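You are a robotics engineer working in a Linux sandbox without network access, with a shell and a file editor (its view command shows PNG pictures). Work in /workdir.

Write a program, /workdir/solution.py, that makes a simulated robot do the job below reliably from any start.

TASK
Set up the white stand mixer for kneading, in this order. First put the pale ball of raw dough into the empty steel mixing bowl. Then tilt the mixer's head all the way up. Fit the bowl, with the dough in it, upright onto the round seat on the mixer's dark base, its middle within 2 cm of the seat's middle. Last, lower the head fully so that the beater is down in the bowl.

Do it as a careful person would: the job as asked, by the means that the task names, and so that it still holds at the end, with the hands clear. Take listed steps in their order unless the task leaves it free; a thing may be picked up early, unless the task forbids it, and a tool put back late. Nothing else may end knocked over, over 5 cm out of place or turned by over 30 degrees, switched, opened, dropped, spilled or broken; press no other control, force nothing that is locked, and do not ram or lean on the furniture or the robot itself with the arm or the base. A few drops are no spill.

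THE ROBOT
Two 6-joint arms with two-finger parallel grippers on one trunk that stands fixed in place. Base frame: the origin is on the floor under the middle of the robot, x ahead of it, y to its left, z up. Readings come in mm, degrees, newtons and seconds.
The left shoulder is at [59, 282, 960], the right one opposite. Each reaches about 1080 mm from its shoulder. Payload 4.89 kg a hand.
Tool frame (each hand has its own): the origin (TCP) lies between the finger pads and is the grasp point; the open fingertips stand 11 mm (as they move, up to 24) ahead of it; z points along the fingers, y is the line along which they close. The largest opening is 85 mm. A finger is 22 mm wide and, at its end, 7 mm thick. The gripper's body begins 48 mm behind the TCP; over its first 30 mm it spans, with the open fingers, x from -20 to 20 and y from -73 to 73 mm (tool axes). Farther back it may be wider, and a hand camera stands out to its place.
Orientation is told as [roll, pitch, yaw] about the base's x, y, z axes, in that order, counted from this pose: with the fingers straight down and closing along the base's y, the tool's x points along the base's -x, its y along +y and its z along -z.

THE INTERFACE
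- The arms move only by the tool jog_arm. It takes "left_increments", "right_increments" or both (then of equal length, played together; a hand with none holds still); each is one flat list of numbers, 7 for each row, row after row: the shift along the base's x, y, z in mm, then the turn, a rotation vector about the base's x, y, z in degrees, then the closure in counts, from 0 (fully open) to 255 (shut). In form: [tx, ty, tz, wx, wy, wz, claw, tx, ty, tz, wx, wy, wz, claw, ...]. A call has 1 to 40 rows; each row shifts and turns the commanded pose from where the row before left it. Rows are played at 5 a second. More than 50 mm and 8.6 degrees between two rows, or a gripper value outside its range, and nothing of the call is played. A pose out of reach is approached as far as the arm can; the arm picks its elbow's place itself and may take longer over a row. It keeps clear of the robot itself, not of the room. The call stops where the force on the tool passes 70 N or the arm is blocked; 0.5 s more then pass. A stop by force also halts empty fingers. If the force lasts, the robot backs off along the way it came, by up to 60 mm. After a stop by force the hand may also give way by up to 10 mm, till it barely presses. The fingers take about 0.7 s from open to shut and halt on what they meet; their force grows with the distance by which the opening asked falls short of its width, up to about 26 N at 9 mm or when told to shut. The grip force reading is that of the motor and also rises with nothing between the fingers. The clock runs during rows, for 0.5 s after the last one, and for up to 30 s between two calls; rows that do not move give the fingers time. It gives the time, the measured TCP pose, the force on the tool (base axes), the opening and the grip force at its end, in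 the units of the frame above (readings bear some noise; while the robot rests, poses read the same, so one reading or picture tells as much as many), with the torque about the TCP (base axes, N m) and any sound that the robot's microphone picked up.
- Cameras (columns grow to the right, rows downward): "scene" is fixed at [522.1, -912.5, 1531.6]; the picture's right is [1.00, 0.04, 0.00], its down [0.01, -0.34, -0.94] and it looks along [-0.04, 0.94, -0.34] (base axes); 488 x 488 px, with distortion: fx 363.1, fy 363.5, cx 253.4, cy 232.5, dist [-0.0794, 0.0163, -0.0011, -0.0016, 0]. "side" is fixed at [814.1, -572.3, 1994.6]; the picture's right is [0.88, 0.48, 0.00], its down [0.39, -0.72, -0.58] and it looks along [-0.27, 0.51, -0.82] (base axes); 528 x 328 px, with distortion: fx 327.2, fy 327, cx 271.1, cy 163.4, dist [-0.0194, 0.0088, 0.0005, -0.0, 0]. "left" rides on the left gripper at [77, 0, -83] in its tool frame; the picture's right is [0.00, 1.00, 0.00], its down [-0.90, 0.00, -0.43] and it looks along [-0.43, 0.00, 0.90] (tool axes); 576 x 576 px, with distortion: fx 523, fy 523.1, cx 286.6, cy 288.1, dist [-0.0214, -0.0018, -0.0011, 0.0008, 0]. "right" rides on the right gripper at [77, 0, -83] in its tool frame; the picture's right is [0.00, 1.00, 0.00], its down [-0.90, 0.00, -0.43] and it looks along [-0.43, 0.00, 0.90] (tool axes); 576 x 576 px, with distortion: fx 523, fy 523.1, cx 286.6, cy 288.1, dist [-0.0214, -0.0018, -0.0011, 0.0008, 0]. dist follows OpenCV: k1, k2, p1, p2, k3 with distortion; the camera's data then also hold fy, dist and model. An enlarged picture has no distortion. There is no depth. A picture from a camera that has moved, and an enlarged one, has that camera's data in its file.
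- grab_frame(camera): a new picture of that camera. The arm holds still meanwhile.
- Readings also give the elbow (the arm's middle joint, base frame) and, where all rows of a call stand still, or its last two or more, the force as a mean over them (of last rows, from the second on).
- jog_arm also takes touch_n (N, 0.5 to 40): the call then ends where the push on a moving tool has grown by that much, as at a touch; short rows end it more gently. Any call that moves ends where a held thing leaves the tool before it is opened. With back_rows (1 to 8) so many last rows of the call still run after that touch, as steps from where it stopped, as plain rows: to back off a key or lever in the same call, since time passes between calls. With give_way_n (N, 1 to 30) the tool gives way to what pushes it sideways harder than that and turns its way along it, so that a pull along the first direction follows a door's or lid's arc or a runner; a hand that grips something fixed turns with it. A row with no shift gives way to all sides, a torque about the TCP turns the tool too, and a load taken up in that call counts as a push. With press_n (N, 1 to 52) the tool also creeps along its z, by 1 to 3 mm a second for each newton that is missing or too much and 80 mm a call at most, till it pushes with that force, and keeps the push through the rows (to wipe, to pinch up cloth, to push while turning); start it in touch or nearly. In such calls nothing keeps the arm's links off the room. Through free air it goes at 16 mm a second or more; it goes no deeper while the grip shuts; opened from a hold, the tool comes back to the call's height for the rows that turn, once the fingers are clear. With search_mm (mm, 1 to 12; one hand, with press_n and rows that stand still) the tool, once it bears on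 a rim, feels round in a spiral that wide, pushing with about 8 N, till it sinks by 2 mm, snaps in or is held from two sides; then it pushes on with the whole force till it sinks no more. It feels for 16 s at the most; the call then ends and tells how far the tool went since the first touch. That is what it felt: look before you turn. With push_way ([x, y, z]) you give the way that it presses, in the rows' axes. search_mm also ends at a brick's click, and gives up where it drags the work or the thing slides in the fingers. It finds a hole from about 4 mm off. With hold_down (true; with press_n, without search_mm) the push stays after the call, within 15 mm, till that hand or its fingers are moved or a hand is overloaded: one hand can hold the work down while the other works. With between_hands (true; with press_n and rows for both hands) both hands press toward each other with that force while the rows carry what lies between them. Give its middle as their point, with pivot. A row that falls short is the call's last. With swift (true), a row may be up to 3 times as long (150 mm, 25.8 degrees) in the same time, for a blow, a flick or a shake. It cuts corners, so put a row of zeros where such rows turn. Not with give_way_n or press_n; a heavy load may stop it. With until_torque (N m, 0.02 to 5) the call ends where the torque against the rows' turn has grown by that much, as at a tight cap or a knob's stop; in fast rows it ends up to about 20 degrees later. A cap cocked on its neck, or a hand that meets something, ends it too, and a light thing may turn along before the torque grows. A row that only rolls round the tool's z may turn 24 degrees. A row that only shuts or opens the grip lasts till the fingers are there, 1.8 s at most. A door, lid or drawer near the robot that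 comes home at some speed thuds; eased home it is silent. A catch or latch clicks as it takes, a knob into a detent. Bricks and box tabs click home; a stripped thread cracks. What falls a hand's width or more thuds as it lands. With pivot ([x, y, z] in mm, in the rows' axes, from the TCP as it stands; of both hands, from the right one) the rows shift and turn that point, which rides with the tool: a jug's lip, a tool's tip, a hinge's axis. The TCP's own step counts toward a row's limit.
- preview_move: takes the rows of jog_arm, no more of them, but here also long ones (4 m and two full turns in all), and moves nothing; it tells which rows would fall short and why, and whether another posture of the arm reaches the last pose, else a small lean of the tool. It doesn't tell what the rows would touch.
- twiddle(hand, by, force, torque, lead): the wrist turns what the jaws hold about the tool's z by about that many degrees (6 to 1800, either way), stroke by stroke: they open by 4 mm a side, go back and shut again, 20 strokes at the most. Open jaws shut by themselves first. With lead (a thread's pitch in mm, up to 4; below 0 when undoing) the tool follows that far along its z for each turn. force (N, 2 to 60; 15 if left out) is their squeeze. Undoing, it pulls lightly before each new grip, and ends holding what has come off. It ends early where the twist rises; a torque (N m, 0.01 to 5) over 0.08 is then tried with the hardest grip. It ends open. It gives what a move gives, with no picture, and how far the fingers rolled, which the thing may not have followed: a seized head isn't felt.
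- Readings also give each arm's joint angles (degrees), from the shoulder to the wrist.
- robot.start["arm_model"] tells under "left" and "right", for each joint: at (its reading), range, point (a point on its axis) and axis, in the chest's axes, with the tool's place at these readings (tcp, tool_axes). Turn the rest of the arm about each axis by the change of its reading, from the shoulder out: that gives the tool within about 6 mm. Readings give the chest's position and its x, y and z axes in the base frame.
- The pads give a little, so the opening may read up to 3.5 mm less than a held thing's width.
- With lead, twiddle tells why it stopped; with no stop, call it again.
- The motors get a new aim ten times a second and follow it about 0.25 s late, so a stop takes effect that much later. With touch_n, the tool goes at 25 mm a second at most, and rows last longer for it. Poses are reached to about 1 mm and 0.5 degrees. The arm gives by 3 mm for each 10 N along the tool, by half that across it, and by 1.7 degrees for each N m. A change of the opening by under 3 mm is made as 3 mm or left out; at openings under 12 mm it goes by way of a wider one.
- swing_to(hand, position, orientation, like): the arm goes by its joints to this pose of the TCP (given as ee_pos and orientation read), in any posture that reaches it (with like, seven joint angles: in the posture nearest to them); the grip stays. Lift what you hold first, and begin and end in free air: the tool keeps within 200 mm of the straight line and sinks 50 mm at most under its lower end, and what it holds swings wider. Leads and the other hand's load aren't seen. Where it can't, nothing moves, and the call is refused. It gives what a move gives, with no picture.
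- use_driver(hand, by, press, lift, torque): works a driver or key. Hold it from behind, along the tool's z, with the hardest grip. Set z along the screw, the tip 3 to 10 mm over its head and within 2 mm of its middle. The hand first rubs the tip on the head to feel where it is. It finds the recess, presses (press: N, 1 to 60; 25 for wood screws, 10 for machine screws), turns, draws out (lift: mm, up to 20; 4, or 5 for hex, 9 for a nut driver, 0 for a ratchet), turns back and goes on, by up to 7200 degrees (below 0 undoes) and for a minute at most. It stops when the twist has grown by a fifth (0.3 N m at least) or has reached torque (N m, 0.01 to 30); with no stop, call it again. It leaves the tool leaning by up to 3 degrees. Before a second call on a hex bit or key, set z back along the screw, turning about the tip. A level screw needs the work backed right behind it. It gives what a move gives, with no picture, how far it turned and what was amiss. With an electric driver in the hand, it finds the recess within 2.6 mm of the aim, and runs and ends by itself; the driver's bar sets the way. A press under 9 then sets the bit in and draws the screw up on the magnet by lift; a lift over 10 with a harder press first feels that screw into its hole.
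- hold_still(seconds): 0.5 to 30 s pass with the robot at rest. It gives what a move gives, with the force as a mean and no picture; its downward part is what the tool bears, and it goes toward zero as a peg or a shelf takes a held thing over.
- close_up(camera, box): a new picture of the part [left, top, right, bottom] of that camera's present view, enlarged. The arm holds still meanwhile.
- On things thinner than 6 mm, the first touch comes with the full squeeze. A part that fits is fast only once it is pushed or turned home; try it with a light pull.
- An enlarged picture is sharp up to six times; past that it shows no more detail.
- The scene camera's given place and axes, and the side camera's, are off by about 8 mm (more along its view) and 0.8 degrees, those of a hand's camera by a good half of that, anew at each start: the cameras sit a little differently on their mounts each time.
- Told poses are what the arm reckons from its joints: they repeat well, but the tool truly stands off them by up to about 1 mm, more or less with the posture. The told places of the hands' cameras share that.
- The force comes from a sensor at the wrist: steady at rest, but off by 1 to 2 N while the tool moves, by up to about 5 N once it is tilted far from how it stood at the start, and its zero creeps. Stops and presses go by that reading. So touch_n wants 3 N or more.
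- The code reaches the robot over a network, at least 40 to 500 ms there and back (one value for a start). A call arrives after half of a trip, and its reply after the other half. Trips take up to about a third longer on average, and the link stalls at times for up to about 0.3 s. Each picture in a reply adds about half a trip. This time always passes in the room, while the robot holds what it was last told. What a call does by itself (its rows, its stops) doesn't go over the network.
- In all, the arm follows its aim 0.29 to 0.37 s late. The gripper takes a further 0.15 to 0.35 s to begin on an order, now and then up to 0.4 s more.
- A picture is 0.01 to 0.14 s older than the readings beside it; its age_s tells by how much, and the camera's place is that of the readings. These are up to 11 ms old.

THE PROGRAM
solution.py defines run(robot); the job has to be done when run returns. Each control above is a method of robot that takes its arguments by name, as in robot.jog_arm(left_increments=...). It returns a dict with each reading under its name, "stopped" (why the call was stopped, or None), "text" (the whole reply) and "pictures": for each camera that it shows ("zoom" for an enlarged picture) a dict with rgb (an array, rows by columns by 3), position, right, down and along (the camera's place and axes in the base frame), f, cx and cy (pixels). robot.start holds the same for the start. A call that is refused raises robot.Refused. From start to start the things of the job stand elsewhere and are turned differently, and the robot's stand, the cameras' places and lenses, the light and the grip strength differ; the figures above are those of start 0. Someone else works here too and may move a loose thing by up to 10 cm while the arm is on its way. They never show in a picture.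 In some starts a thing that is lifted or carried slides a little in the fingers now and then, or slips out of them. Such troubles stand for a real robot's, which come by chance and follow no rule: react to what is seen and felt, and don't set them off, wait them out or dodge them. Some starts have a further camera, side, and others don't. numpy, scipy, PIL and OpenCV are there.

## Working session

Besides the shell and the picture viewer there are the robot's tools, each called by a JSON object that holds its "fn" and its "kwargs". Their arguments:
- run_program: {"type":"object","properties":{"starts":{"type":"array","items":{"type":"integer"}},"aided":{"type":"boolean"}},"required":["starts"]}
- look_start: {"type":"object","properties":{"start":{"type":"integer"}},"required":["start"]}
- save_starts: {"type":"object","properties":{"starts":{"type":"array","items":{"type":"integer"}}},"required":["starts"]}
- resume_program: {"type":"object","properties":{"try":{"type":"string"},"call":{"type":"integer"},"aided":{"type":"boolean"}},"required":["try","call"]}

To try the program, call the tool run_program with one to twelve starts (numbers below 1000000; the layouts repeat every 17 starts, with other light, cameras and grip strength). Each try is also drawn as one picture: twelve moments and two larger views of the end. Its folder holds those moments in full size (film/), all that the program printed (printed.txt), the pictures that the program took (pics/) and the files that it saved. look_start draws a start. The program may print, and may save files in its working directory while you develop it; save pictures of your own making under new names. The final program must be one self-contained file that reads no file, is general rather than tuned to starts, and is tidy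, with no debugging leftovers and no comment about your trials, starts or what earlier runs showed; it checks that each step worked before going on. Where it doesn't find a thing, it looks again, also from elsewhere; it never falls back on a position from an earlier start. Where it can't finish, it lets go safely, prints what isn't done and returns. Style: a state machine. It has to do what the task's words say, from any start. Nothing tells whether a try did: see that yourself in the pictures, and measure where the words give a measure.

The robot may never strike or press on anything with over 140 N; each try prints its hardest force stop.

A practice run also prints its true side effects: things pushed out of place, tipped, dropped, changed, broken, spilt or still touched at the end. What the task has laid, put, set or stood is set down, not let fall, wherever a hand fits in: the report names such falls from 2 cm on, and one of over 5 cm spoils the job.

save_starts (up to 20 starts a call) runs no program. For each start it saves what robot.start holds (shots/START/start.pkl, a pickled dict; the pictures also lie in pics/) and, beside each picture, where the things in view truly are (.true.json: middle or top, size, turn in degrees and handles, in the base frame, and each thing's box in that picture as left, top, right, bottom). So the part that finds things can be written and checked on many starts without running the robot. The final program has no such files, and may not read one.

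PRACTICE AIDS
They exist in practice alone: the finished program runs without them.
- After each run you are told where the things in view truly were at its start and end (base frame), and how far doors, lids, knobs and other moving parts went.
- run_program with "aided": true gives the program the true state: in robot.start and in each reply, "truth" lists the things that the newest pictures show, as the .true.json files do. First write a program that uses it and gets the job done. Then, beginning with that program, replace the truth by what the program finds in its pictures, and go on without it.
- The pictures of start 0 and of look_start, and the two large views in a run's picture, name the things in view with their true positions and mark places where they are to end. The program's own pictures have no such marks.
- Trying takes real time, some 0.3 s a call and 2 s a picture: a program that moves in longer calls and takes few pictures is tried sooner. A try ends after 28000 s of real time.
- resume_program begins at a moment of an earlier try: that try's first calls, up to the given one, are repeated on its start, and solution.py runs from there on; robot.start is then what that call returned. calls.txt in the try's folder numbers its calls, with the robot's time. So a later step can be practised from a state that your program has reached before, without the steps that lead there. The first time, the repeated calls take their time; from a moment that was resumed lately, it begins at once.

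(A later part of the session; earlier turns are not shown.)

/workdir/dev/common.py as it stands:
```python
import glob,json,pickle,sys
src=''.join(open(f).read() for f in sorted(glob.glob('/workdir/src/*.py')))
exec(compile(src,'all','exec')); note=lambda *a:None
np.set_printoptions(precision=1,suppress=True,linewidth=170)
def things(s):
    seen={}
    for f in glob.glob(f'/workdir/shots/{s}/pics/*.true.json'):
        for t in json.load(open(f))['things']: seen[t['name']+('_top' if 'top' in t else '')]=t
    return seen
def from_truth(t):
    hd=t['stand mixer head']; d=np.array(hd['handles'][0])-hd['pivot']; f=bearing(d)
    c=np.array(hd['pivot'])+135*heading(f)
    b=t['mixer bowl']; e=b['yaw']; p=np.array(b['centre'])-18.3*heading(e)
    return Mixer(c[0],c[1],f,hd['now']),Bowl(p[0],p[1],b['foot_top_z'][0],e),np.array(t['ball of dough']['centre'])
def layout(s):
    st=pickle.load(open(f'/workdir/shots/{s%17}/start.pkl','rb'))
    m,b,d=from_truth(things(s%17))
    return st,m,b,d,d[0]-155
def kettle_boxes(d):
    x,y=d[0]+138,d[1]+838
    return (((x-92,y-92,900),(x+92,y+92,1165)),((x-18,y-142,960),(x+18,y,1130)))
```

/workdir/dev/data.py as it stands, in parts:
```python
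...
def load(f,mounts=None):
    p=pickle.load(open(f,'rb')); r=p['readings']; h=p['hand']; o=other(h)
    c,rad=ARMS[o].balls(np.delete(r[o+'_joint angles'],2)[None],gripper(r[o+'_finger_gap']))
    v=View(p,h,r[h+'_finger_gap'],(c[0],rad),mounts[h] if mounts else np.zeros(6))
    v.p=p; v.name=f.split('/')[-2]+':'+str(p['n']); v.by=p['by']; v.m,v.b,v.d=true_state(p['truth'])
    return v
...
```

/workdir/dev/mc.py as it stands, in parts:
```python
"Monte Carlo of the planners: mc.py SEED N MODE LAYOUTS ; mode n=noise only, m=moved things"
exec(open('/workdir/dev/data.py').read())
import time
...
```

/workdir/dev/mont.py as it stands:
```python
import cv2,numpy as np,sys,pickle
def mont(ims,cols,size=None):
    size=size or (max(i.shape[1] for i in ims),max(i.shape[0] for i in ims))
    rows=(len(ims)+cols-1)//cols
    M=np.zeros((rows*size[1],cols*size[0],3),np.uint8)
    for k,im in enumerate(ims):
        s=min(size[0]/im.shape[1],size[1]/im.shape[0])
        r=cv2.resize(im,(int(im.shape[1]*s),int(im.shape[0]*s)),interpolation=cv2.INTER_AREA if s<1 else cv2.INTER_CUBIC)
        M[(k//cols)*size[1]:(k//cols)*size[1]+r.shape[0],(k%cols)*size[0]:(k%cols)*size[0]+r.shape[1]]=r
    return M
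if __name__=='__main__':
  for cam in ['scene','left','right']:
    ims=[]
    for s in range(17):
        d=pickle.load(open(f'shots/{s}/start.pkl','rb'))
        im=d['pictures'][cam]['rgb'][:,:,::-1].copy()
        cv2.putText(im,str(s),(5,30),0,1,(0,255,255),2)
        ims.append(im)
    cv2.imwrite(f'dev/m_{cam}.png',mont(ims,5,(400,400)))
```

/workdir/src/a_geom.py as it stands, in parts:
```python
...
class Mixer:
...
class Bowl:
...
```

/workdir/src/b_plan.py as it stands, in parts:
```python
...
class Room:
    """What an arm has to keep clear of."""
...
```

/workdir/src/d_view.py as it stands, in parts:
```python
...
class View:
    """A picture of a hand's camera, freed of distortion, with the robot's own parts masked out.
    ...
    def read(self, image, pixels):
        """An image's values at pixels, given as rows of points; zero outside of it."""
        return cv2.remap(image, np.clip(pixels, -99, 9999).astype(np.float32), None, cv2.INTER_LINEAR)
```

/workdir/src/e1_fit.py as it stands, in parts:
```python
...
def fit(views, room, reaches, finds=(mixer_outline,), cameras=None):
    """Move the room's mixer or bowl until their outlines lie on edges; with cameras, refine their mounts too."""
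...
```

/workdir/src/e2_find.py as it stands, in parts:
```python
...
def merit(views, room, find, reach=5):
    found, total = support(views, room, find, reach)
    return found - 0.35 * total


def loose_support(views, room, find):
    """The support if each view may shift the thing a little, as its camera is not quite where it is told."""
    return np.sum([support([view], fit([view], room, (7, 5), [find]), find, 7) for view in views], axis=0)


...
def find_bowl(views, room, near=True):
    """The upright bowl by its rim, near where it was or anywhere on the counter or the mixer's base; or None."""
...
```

View /workdir/runs/020_start123455/film.png

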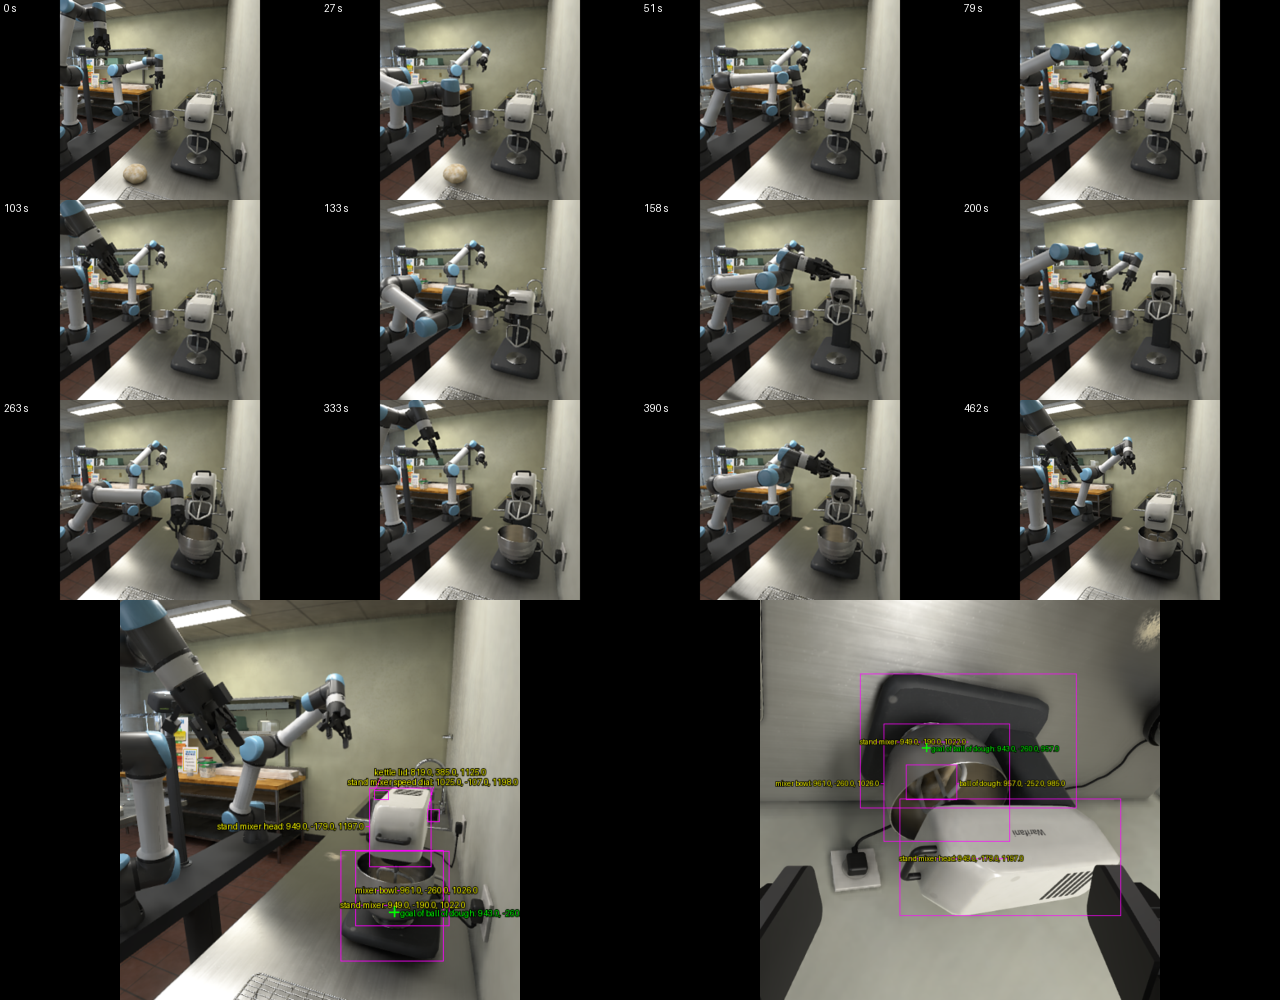

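```bash
cd /workdir && python - <<'E'
import json,glob
f=sorted(glob.glob('shots/0/pics/*scene*.true.json')+glob.glob('shots/0/*scene*.true.json')+glob.glob('start0/pics/*true.json'))
print(f)
for t in json.load(open(f[0])): print(t)
E
cat > dev/seat.py <<'E'
import sys,glob,pickle,re,math,numpy as np
def h(a): return complex(math.cos(math.radians(a)),math.sin(math.radians(a)))
def true(t):
    hd=t['stand mixer head']; p=complex(*hd['pivot'][:2]); d=complex(*hd['handles'][0][:2])-p; f=d/abs(d)
    b=t['mixer bowl']; c=complex(*b['centre'][:2]); e=complex(*b['handles'][0][:2])-c; e/=abs(e)
    return p+205*f,f,c-18.3*e,e,b['centre'][2],hd['now']
fm=lambda z:'%5.1f %5.1f'%(z.real,z.imag)
for d in sorted(sum([glob.glob('runs/%s_*'%p) for p in sys.argv[1:]],[])):
    vs=[pickle.load(open(f,'rb')) for f in sorted(glob.glob(d+'/v*.pkl'))]
    if not vs or 'mixer bowl' not in vs[-1]['truth']: continue
    g=re.findall(r"RimGrip\(hand='(\w+)', flip=(-?\d), around=(-?\d+), lean=(-?\d+)",open(d+'/log.txt').read())
    if not g: continue
    g=g[-1]
    up=[v for v in vs if true(v['truth'])[5]>40 and 1020<true(v['truth'])[4]<1030]
    if not up: continue
    s,f,a,e,_,_=true(up[-1]['truth']); s2,f2,a2,e2,_,t2=true(vs[-1]['truth'])
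    r=e*h(int(g[2]))
    err=a-s-3*f
    print(d[5:].ljust(17),int(d.split('start')[1])%17,g[0][0],g[2].rjust(4),g[3].rjust(3),'| place err: mixer',fm(err/f),' grip',fm(err/r),'| drag',fm((a2-s2)/f2-(a-s)/f),'| end',fm((a2-s2)/f2),' ear',fm((a2-s2)/e2),'tilt',t2)
E
python dev/seat.py 016 017 018; sed -n 200,372p src/c_ways.py
```

```text
['shots/0/pics/000_scene.true.json']
time_s
things
016_start5001     3 r  225  15 | place err: mixer  -0.1   2.0  grip   1.6  -1.2 | drag  -1.3  -1.6 | end   1.7   0.3  ear  -0.5   1.6 tilt 0.6
016_start5002     4 l  270 -30 | place err: mixer   4.1  -4.4  grip  -5.4  -2.7 | drag -17.4   5.5 | end -10.3   1.1  ear   8.8  -5.5 tilt 0.0
016_start5003     5 r  165 -30 | place err: mixer  -2.7  -1.2  grip  -1.8   2.4 | drag  -5.5  -0.9 | end  -5.2  -2.1  ear   1.7  -5.3 tilt 0.7
016_start5004     6 r  165 -30 | place err: mixer   2.2   1.9  grip   2.8  -0.7 | drag  -3.6  -4.1 | end   1.7  -2.2  ear   1.5   2.4 tilt 0.2
016_start5005     7 r  285  30 | place err: mixer   4.7  -0.8  grip   2.3  -4.2 | drag  -2.3   2.0 | end   5.4   1.2  ear  -2.3  -5.0 tilt 0.3
016_start5006     8 l  150 -30 | place err: mixer  -4.1   8.0  grip   3.0   8.5 | drag  -1.0  -0.0 | end  -2.1   8.0  ear  -7.2  -3.9 tilt 0.7
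016_start5007     9 l  165  30 | place err: mixer   5.5  -2.2  grip   2.3  -5.4 | drag  -1.8  -1.5 | end   6.6  -3.7  ear  -0.1   7.6 tilt 0.1
016_start5008     10 r  195 -30 | place err: mixer   8.6   2.3  grip   3.6   8.1 | drag  -8.7  -2.3 | end   2.9   0.1  ear  -1.0  -2.7 tilt 0.6
016_start5009     11 l  165  30 | place err: mixer   5.5   1.9  grip  -1.1   5.7 | drag  -3.2   3.9 | end   5.3   5.8  ear   3.4  -7.1 tilt 0.1
016_start5010     12 r  285  30 | place err: mixer   4.3   0.3  grip   3.2  -2.9 | drag  -5.4  -1.2 | end   2.0  -1.0  ear  -1.8  -1.2 tilt 0.3
016_start5011     13 r  195  30 | place err: mixer   3.6  -1.8  grip   2.4   3.2 | drag  -4.5   2.0 | end   2.1   0.3  ear   0.4  -2.1 tilt 0.3
017_start6001     0 l  195  30 | place err: mixer   4.4  -2.2  grip   4.6   1.7 | drag -12.4   2.9 | end  -5.0   0.6  ear   2.8   4.2 tilt 0.4
017_start6002     1 r  195  30 | place err: mixer  -0.4  -3.1  grip   2.8  -1.3 | drag  -0.0  -0.6 | end   2.6  -3.7  ear  -3.8  -2.4 tilt 0.7
017_start6003     2 r  165 -30 | place err: mixer  -1.3   1.9  grip   1.5   1.7 | drag   0.2  -0.0 | end   1.9   1.9  ear  -1.9   1.9 tilt 0.7
017_start60031    4 l  165  30 | place err: mixer   4.3  -2.3  grip   1.1  -4.8 | drag  -8.9   0.5 | end  -1.5  -1.8  ear   2.3  -0.6 tilt 0.3
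017_start60041    14 l  180  30 | place err: mixer  -2.1   0.5  grip  -1.3  -1.7 | drag  -5.3   1.2 | end  -4.5   1.7  ear   3.3   3.4 tilt 0.0
017_start60043    16 l   60  30 | place err: mixer   7.2   4.1  grip   1.6   8.1 | drag -10.9   3.6 | end  -0.7   7.8  ear  -7.2  -2.9 tilt 0.6
017_start6005     4 l   75  30 | place err: mixer  -0.5  -7.3  grip   4.9  -5.5 | drag   0.0   0.0 | end   2.5  -7.3  ear   5.0   5.9 tilt 0.3
017_start6015     14 l  165  30 | place err: mixer  -4.8  -1.4  grip   0.4  -5.0 | drag  -4.2   0.2 | end  -6.0  -1.1  ear   1.6   5.9 tilt 0.2
017_start6016     15 r  195 -30 | place err: mixer   4.7   2.5  grip   1.5   5.1 | drag  -6.9   0.4 | end   0.8   2.9  ear   2.2  -2.1 tilt 0.1
017_start6017     16 r  195 -30 | place err: mixer   5.5   3.3  grip   1.2   6.3 | drag -14.9  -0.2 | end  -6.4   3.1  ear   5.4   4.6 tilt 0.3
017_start70015    9 l  165  30 | place err: mixer   5.0  -2.9  grip   1.6  -5.5 | drag -10.2  -1.4 | end  -2.3  -4.3  ear   4.9   0.1 tilt 0.0
017_start80014    12 r  195 -30 | place err: mixer   5.0   2.1  grip   2.0   5.0 | drag  -6.5  -1.3 | end   1.5   0.8  ear   0.0  -1.7 tilt 0.3
018_start111111   16 l  195 -30 | place err: mixer   4.7   0.3  grip   3.0   3.7 | drag -12.2  -0.8 | end  -4.5  -0.5  ear   1.5   4.2 tilt 0.3
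018_start222222   15 r  195 -30 | place err: mixer   3.3  -0.2  grip   2.6   2.1 | drag  -1.1   0.9 | end   5.2   0.7  ear  -2.1  -4.8 tilt 0.3
018_start333333   14 l  165  30 | place err: mixer  -6.2  -4.5  grip   2.4  -7.3 | drag  -1.1   0.3 | end  -4.3  -4.2  ear  -1.3   5.8 tilt 0.8
018_start444444   13 r  195  30 | place err: mixer   2.4  -1.0  grip   1.4   2.2 | drag  -4.3   1.2 | end   1.1   0.2  ear   0.3  -1.1 tilt 0.5
018_start555555   12 r  285  30 | place err: mixer   4.1   0.2  grip   3.0  -2.8 | drag  -6.3  -1.2 | end   0.8  -1.0  ear  -1.3  -0.2 tilt 0.3
018_start60043    16 r  195 -30 | place err: mixer   5.8   2.5  grip   2.2   5.9 | drag -12.7   1.0 | end  -3.9   3.4  ear   4.8   2.0 tilt 0.4
018_start666666   11 l  165  30 | place err: mixer  -6.3  -4.9  grip   2.7  -7.5 | drag  -1.0   0.3 | end  -4.3  -4.6  ear  -1.5   6.1 tilt 0.1
018_start777777   10 r  195 -30 | place err: mixer   5.4   2.7  grip   1.6   5.8 | drag  -9.1  -0.4 | end  -0.7   2.4  ear   2.4  -0.5 tilt 0.4
018_start888888   9 l  165  30 | place err: mixer   4.7  -1.5  grip   2.5  -4.2 | drag  -2.9  -1.8 | end   4.8  -3.3  ear   0.1   5.8 tilt 0.3
018_start999999   8 l  150 -30 | place err: mixer  -3.4   5.8  grip   2.2   6.3 | drag  -5.3  -0.3 | end  -5.6   5.5  ear  -4.4  -6.5 tilt 0.5
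    return None


@dataclass(frozen=True)
class BarGrip:
    """A hold on the head's grip bar: on its middle, or, skewed far, from the side on its corner.

    The round bar may roll in the fingers, so the tool's pitch against the head can differ down and up.
    """
    hand: str
    flip: int
    skew: float
    pitch_down: float
    pitch_up: float

    @property
    def on_corner(self):
        return abs(self.skew) > 60

    def pose(self, mixer):
        pitch = turn(-Y, self.pitch_down + (self.pitch_up - self.pitch_down) * mixer.tilt / HEAD_UP)
        skew = turn(Z, self.skew)
        axes = (mixer.frame(head=True)[1] @ (skew @ pitch if self.on_corner else pitch @ skew)
                @ tool_axes(-X, self.flip * Z))
        spot = GRIP_BAR + self.on_corner * math.copysign(32, self.skew) * Y
        return mixer.place(spot, head=True) - 6 * axes[:, 2], axes


def plan_bar_grips(arms, room):
    """Holds with which an arm can follow the head's whole arc, best first."""
    options = [*itertools.product((1, -1), (0, 20, -20, 35, -35, 45, -45, 55, -55), (35, 25, 10),
                                  (0, -15, -25, -35, -45)),
               *itertools.product((1, -1), (65, -65, 78, -78, 90, -90, 100, -100), (0, 10, 18), (10, 0, -10, -18))]
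    ranked = []
    for hand, arm in arms.items():
        grips = [BarGrip(hand, *option) for option in options]
        gaps, slacks = np.full(len(grips), 30.0), np.full(len(grips), 20.0)
        for tilt, back in ((0, 0), (0, 90), (12, 0), (25, 0), (38, 0), (HEAD_UP + 2, 0), (HEAD_UP, 90)):
            mixer = replace(room.mixer, tilt=tilt)
            q = postures(arm, [backed(grip.pose(mixer), back) for grip in grips])
            outline = gripper(GAP_BAR, fingers=False)
            gaps = np.minimum(gaps, replace(room, mixer=mixer).clearance(arm, q, outline))
            slacks = np.minimum(slacks, arm.slack(q))
        for gap, slack, grip in zip(gaps, slacks, grips):
            if grip.on_corner:
                awkward = 14 + 0.3 * (abs(grip.pitch_down) + abs(grip.pitch_up))
            else:
                awkward = 0.3 * abs(grip.skew) + 0.1 * abs(grip.pitch_down - 15) + 0.15 * abs(grip.pitch_up + 15)
            if gap > 3 and slack > 2:
                ranked.append((min(gap, 16) + slack - awkward, grip))
    return [grip for _, grip in sorted(ranked, key=lambda option: -option[0])]


@dataclass(frozen=True)
class RimGrip:
    """A pinch on the bowl's rim, so far round from its ear, the tool leaning along the rim."""
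    hand: str
    flip: int
    around: float
    lean: float

    def pose(self, bowl):
        out = heading(bowl.ear + self.around)
        axes = turn(np.cross(Z, out), WALL_SLOPE) @ turn(out, self.lean) @ tool_axes(-Z, self.flip * out)
        return bowl.foot + (RIM_RADIUS - 1) * out + (RIM_HEIGHT - RIM_DEPTH) * Z, axes


def bowl_stations(stops):
    """Places of the bowl along straight legs, its ear turning evenly on each."""
    out = [stops[0]]
    for a, b in zip(stops, stops[1:]):
        a, b = (np.array([c.x, c.y, c.z, c.ear]) for c in (a, b))
        count = max(1, math.ceil(np.linalg.norm((b - a)[:3]) / 20), math.ceil(abs(b[3] - a[3]) / 5))
        out += [Bowl(*row) for row in np.linspace(a, b, count + 1)[1:]]
    return out


def bowl_clearance(room, bowl):
    angles = np.arange(0, 360, 10)
    outline = np.vstack([bowl.ring(RIM_RADIUS, RIM_HEIGHT, angles), bowl.ring(88, 65, angles), bowl.ear_points()])
    return replace(room, bowl=None).distance(outline).min()


def beside_base(mixer, bowl):
    """How far the bowl's middle is from the outline of the mixer's base; below 0 within it."""
    return box_distance(mixer.local(bowl.foot), (-175, -127, -999), (175, 127, 999))


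def stands_firm(room, bowl):
    """Whether the bowl, let down from there, comes to stand wholly on the counter or wholly on the base."""
    return bowl.x > room.edge + 60 and not -70 < beside_base(room.mixer, bowl) < 95


def carrying_height(mixer, bowl):
    """The bowl is carried low over the counter, and rises as it nears the mixer's base."""
    return TOP + BOWL_LIFT + SEAT[2] * np.clip((150 - beside_base(mixer, bowl)) / 70, 0, 1)


def bowl_ways(room, bowl, goal):
    """Clear ways for the bowl to its goal, as stations; all but the first and the last are lifted."""
    if np.hypot(bowl.x - goal.x, bowl.y - goal.y) < 60:
        options = [[bowl, goal]]
    else:
        toward = bearing(bowl.foot - goal.foot)
        options = [[bowl, Bowl(*(goal.foot + reach * heading(toward + swerve)), goal.ear), goal]
                   for swerve, reach in itertools.product(sorted(range(-80, 81, 10), key=abs), (110, 190))]
    for stops in options:
        lifted = [replace(station, z=carrying_height(room.mixer, station)) for station in bowl_stations(stops)]
        ends = lifted[0], lifted[-1]
        least = min(bowl_clearance(room, end) for end in ends) - 2
        far = [min(np.linalg.norm(station.foot - end.foot) for end in ends) for station in lifted]
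        if all(bowl_clearance(room, station) > min(16, least + 0.04 * d) and station.x > min(room.edge + 40, bowl.x - 1)
               for station, d in zip(lifted, far)):
            yield [bowl, *lifted, goal]


def plan_bowl_move(arms, room, spot, shunned, suits=lambda goal: True):
    """A rim grip and the bowl's stations for setting it down at a spot, or None."""
    bowl, ranked = room.bowl, []
    for hand, arm in arms.items():
        grips = [RimGrip(hand, *option) for option in itertools.product(
            (1, -1), range(45, 316, 15), (0, 15, -15, 30, -30, 45, -45))]

        def rate(grips, at):
            gaps, slacks = np.full(len(grips), 25.0), np.full(len(grips), 15.0)
            for back, lift in ((0, 0), (0, 25), (65, 0)):
                q = postures(arm, [raised(backed(grip.pose(at), back), lift) for grip in grips])
                gaps = np.minimum(gaps, replace(room, bowl=None).clearance(arm, q, gripper(GAP_RIM)))
                slacks = np.minimum(slacks, arm.slack(q))
            return np.where((gaps > 8) & (slacks > 4), gaps + slacks, -1.0)

        grips = [grip for grip in grips if tool_spares_bowl(grip, bowl) and grip not in shunned]
        picks = rate(grips, bowl)
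        grips, picks = [g for g, pick in zip(grips, picks) if pick > 0], picks[picks > 0]
        for twist in range(-150, 151, 15):
            goal = Bowl(*spot, bowl.ear + twist)
            if grips and suits(goal):
                ranked += [(min(pick, put) - 0.35 * abs(grip.lean) - 0.06 * abs(twist), grip, goal)
                           for grip, pick, put in zip(grips, picks, rate(grips, goal)) if put > 0]
    ways = {}
    for _, grip, goal in sorted(ranked, key=lambda option: -option[0])[:80]:
        if goal not in ways:
            ways[goal] = list(itertools.islice(bowl_ways(room, bowl, goal), 4))
        for stations in ways[goal]:
            poses = [grip.pose(station) for station in stations]
            if way_clearance(arms[grip.hand], replace(room, bowl=None), poses, gripper(8)) > 8:
                return grip, stations
    return None


def tool_spares_bowl(grip, bowl):
    """Whether the gripper's body and camera stay above the rim in this grip."""
    place, axes = grip.pose(bowl)
    body = gripper(GAP_RIM)[:4]
    return ((place + body[:, :3] @ axes.T)[:, 2] - body[:, 3]).min() > bowl.z + RIM_HEIGHT - 5


def ear_clears_column(mixer, bowl):
    return abs(wrap(bowl.ear - mixer.facing)) < 125


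def plan_room_making(arms, room, dough, shunned):
    """A rim grip and stations that take the bowl to where the hand with the dough fits in, or None."""
    arm = arms[hands_by_nearness(arms, dough.place)[0]]
    spots = [replace(room.bowl, x=room.edge + inset, y=room.bowl.y + shift, z=TOP)
             for inset in (65, 80, 105, 140) for shift in range(-180, 181, 30)]
    spots = [spot for spot in spots if bowl_clearance(room, replace(spot, ear=90)) > 20
             and np.linalg.norm(spot.foot - room.bowl.foot) > 15 and np.linalg.norm(spot.foot - dough.place) > 220
             and stands_firm(room, spot)]
    gaps = [min(13, plan_dough_entry(arm, room, spot)[1][0]) for spot in spots]
    ranked = sorted(zip(gaps, spots), key=lambda o: 0.01 * np.linalg.norm(o[1].foot - room.bowl.foot) - o[0])
    return first_found(plan_bowl_move(arms, room, spot.foot, shunned) for gap, spot in ranked[:10]
                       if gap > ROOMY and plan_dough_move(arms, replace(room, bowl=spot), dough, shunned, ROOMY))
```

```bash
cd /workdir && python - <<'E'
from PIL import Image
n=['192_left','193_right','215_left','216_right','238_left','239_right']
im=Image.new('RGB',(1200,800))
for i,k in enumerate(n): im.paste(Image.open(f'runs/020_start123455/pics/{k}.png').resize((400,400)),(400*(i//2),400*(i%2)))
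im.save('/tmp/a.png')
E
cat src/d_view.py; cat runs/020_start123455/pics/192_left.json; cat dev/data.py
```

```text
# ---------------------------------------------------------------- pictures

def corners(*spans):
    return np.array(list(itertools.product(*spans)), float)


class View:
    """A picture of a hand's camera, freed of distortion, with the robot's own parts masked out.

    The mount is the camera's shift and turn against its told place, in its own axes.
    """

    def __init__(self, picture, hand, gap, other_arm, mount):
        self.hand, self.mount = hand, mount
        self.focal = np.array([picture["f"], picture["fy"]])
        self.centre = np.array([picture["cx"], picture["cy"]])
        self.told_place = np.array(picture["position"], float)
        self.told_axes = np.array([picture["right"], picture["down"], picture["along"]], float)
        lens = np.array([[self.focal[0], 0, self.centre[0]], [0, self.focal[1], self.centre[1]], [0, 0, 1]])
        rgb = cv2.undistort(np.ascontiguousarray(picture["rgb"]), lens, np.array(picture["dist"], float))
        rgb = cv2.GaussianBlur(rgb.astype(np.float32), (0, 0), 0.9)
        self.colour = np.log(rgb + 10)
        self.light = np.log(rgb.mean(2) + 20)
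        self.free = self.unhidden(gap, other_arm)

    @property
    def place(self):
        return self.told_place + self.mount[:3] @ self.told_axes

    @property
    def axes(self):
        return Rotation.from_rotvec(self.mount[3:], degrees=True).as_matrix().T @ self.told_axes

    def pixels(self, points):
        seen = (points - self.place) @ self.axes.T
        return self.centre + self.focal * seen[..., :2] / np.maximum(seen[..., 2:], 1.0)

    def rays(self, pixels):
        flat = (pixels - self.centre) / self.focal
        return np.concatenate([flat, np.ones_like(flat[..., :1])], -1) @ self.axes

    def at_height(self, pixels, z):
        rays = self.rays(pixels)
        return self.place + rays * (z - self.place[2]) / np.minimum(rays[..., 2:], -1e-3)

    def unhidden(self, gap, other_arm):
        free = np.zeros(self.light.shape, np.float32)
        free[6:-6, 6:-6] = 1
        for side in (-1, 1):
            tip = 27 - 13 * gap / 85
            for part in (corners((-13, 13), (gap / 2 - 3, gap / 2 + 11), (-30, tip)),
                         corners((-21, 21), (gap / 2 + 3, gap / 2 + 22), (-40, tip - 34)),
                         corners((-21, 21), (gap / 2 - 5, 75), (-60, tip - 52))):
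                seen = (part * [1, side, 1] - CAMERA_PLACE) @ CAMERA_AXES
                outline = cv2.convexHull((self.centre + self.focal * seen[:, :2] / seen[:, 2:]).astype(np.int32))
                cv2.fillConvexPoly(free, outline, 0)
        for centre, radius in zip(*other_arm):
            depth = (centre - self.place) @ self.axes[2]
            if depth > 1.5 * radius:
                size = self.focal[0] * (radius + 6) * np.linalg.norm(centre - self.place) / depth ** 2
                cv2.circle(free, [int(c) for c in self.pixels(centre)], int(size), 0, -1)
        return free

    def read(self, image, pixels):
        """An image's values at pixels, given as rows of points; zero outside of it."""
        return cv2.remap(image, np.clip(pixels, -99, 9999).astype(np.float32), None, cv2.INTER_LINEAR)
{"position": [370.6, 590.0, 1440.8], "right": [0.626, 0.6642, -0.4086], "down": [0.5473, -0.0009, 0.8369], "along": [0.5555, -0.7476, -0.3641], "f": 523.0, "cx": 286.6, "cy": 288.1, "fy": 523.1, "dist": [-0.0214, -0.0018, -0.0011, 0.0008, 0], "model": "radial", "age_s": 0.035}exec(open('/workdir/dev/common.py').read())
import os
_st=pickle.load(open('/workdir/shots/0/start.pkl','rb')); ARMS={h:Arm(_st,h) for h in HANDS}
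def true_state(t):
    hd=t['stand mixer head']; d=np.array(hd['handles'][0])-hd['pivot']; f=bearing(d)
    c=np.array(hd['pivot'])+135*heading(f); m=Mixer(c[0],c[1],f,hd['now'])
    b=t['mixer bowl']; p=np.array(b['centre']); e=bearing(np.array(b['handles'][0])-p); p=p-18.3*heading(e)
    return m,Bowl(p[0],p[1],p[2]-75,e),np.array(t['ball of dough']['centre'])
def load(f,mounts=None):
    p=pickle.load(open(f,'rb')); r=p['readings']; h=p['hand']; o=other(h)
    c,rad=ARMS[o].balls(np.delete(r[o+'_joint angles'],2)[None],gripper(r[o+'_finger_gap']))
    v=View(p,h,r[h+'_finger_gap'],(c[0],rad),mounts[h] if mounts else np.zeros(6))
    v.p=p; v.name=f.split('/')[-2]+':'+str(p['n']); v.by=p['by']; v.m,v.b,v.d=true_state(p['truth'])
    return v
def run_views(run,mounts=None):
    mounts=mounts or {h:np.zeros(6) for h in HANDS}
    return [load(f,mounts) for f in sorted(glob.glob(f'/workdir/runs/{run}/v*.pkl'))]
RUNS=[os.path.basename(d) for d in sorted(glob.glob('/workdir/runs/*')) if os.path.exists(d+'/v01.pkl') and '/006_' not in d]
def show(v):
    im=np.clip(np.exp(v.colour)-10,0,255).astype(np.uint8)[:,:,::-1].copy()
    return im
sys.path.insert(0,'/workdir/dev')
from mont import mont
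```

View /tmp/a.png

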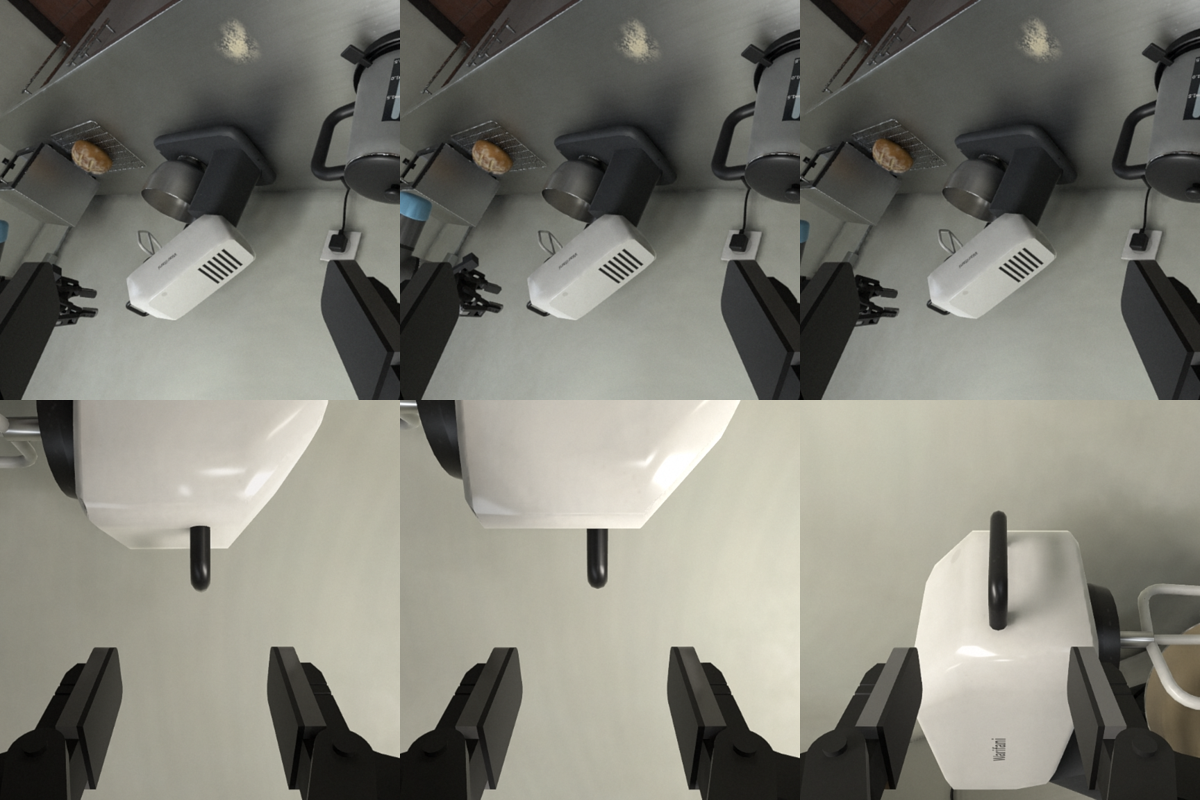

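```bash
cd /workdir && cat dev/common.py | head -20; export OMP_NUM_THREADS=1; cat > dev/t20.py <<'E'
exec(open('/workdir/dev/data.py').read())
import json
from PIL import Image
def png(run,k,gap):
    p=json.load(open(f'runs/{run}/pics/{k}.json')); p['rgb']=np.array(Image.open(f'runs/{run}/pics/{k}.png').convert('RGB'))
    return View(p,k.split('_')[1],gap,((),()),np.zeros(6))
room=Room(525,Mixer(949,-190,-92,50),Bowl(944,-262,951,-2))
for l,r in (('192_left','193_right'),('215_left','216_right'),('238_left','239_right')):
    vs=[png('020_start123455',l,85),png('020_start123455',r,50)]
    print(find_bowl(vs,room))
    kept=fit(vs,room,(9,6,5),finds=[rim_outline]); print('  kept',kept.bowl,merit(vs,kept,rim_outline,8),loose_support(vs,kept,rim_outline))
    b=find_bowl(vs,room)
    if b: o=replace(room,bowl=b); print('  best',merit(vs,o,rim_outline,8),loose_support(vs,o,rim_outline))
E
python dev/t20.py
```

```text
import glob,json,pickle,sys
src=''.join(open(f).read() for f in sorted(glob.glob('/workdir/src/*.py')))
exec(compile(src,'all','exec')); note=lambda *a:None
np.set_printoptions(precision=1,suppress=True,linewidth=170)
def things(s):
    seen={}
    for f in glob.glob(f'/workdir/shots/{s}/pics/*.true.json'):
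        for t in json.load(open(f))['things']: seen[t['name']+('_top' if 'top' in t else '')]=t
    return seen
def from_truth(t):
    hd=t['stand mixer head']; d=np.array(hd['handles'][0])-hd['pivot']; f=bearing(d)
    c=np.array(hd['pivot'])+135*heading(f)
    b=t['mixer bowl']; e=b['yaw']; p=np.array(b['centre'])-18.3*heading(e)
    return Mixer(c[0],c[1],f,hd['now']),Bowl(p[0],p[1],b['foot_top_z'][0],e),np.array(t['ball of dough']['centre'])
def layout(s):
    st=pickle.load(open(f'/workdir/shots/{s%17}/start.pkl','rb'))
    m,b,d=from_truth(things(s%17))
    return st,m,b,d,d[0]-155
def kettle_boxes(d):
    x,y=d[0]+138,d[1]+838
Bowl(x=np.float64(986.1436626877044), y=np.float64(-378.195307902435), z=910.0, ear=-2)
  kept Bowl(x=np.float64(927.3906873490569), y=np.float64(-266.0116076829859), z=951, ear=-2) 45.22821050044445 [76.6 93. ]
  best 48.741054484706154 [ 82.8 103. ]
Bowl(x=np.float64(986.7227629825926), y=np.float64(-379.86032746176517), z=910.0, ear=-2)
  kept Bowl(x=np.float64(928.0039672337489), y=np.float64(-267.4141203773335), z=951, ear=-2) 47.47464113657968 [79.5 93. ]
  best 52.06890768478753 [ 86.1 103. ]
Bowl(x=np.float64(986.7192405297416), y=np.float64(-379.65391220309516), z=910.0, ear=-2)
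  kept Bowl(x=np.float64(939.311590343206), y=np.float64(-265.4086107773589), z=951, ear=-2) 33.86021532214556 [ 89.6 111. ]
  best 49.978488143339135 [ 84.9 103. ]
```

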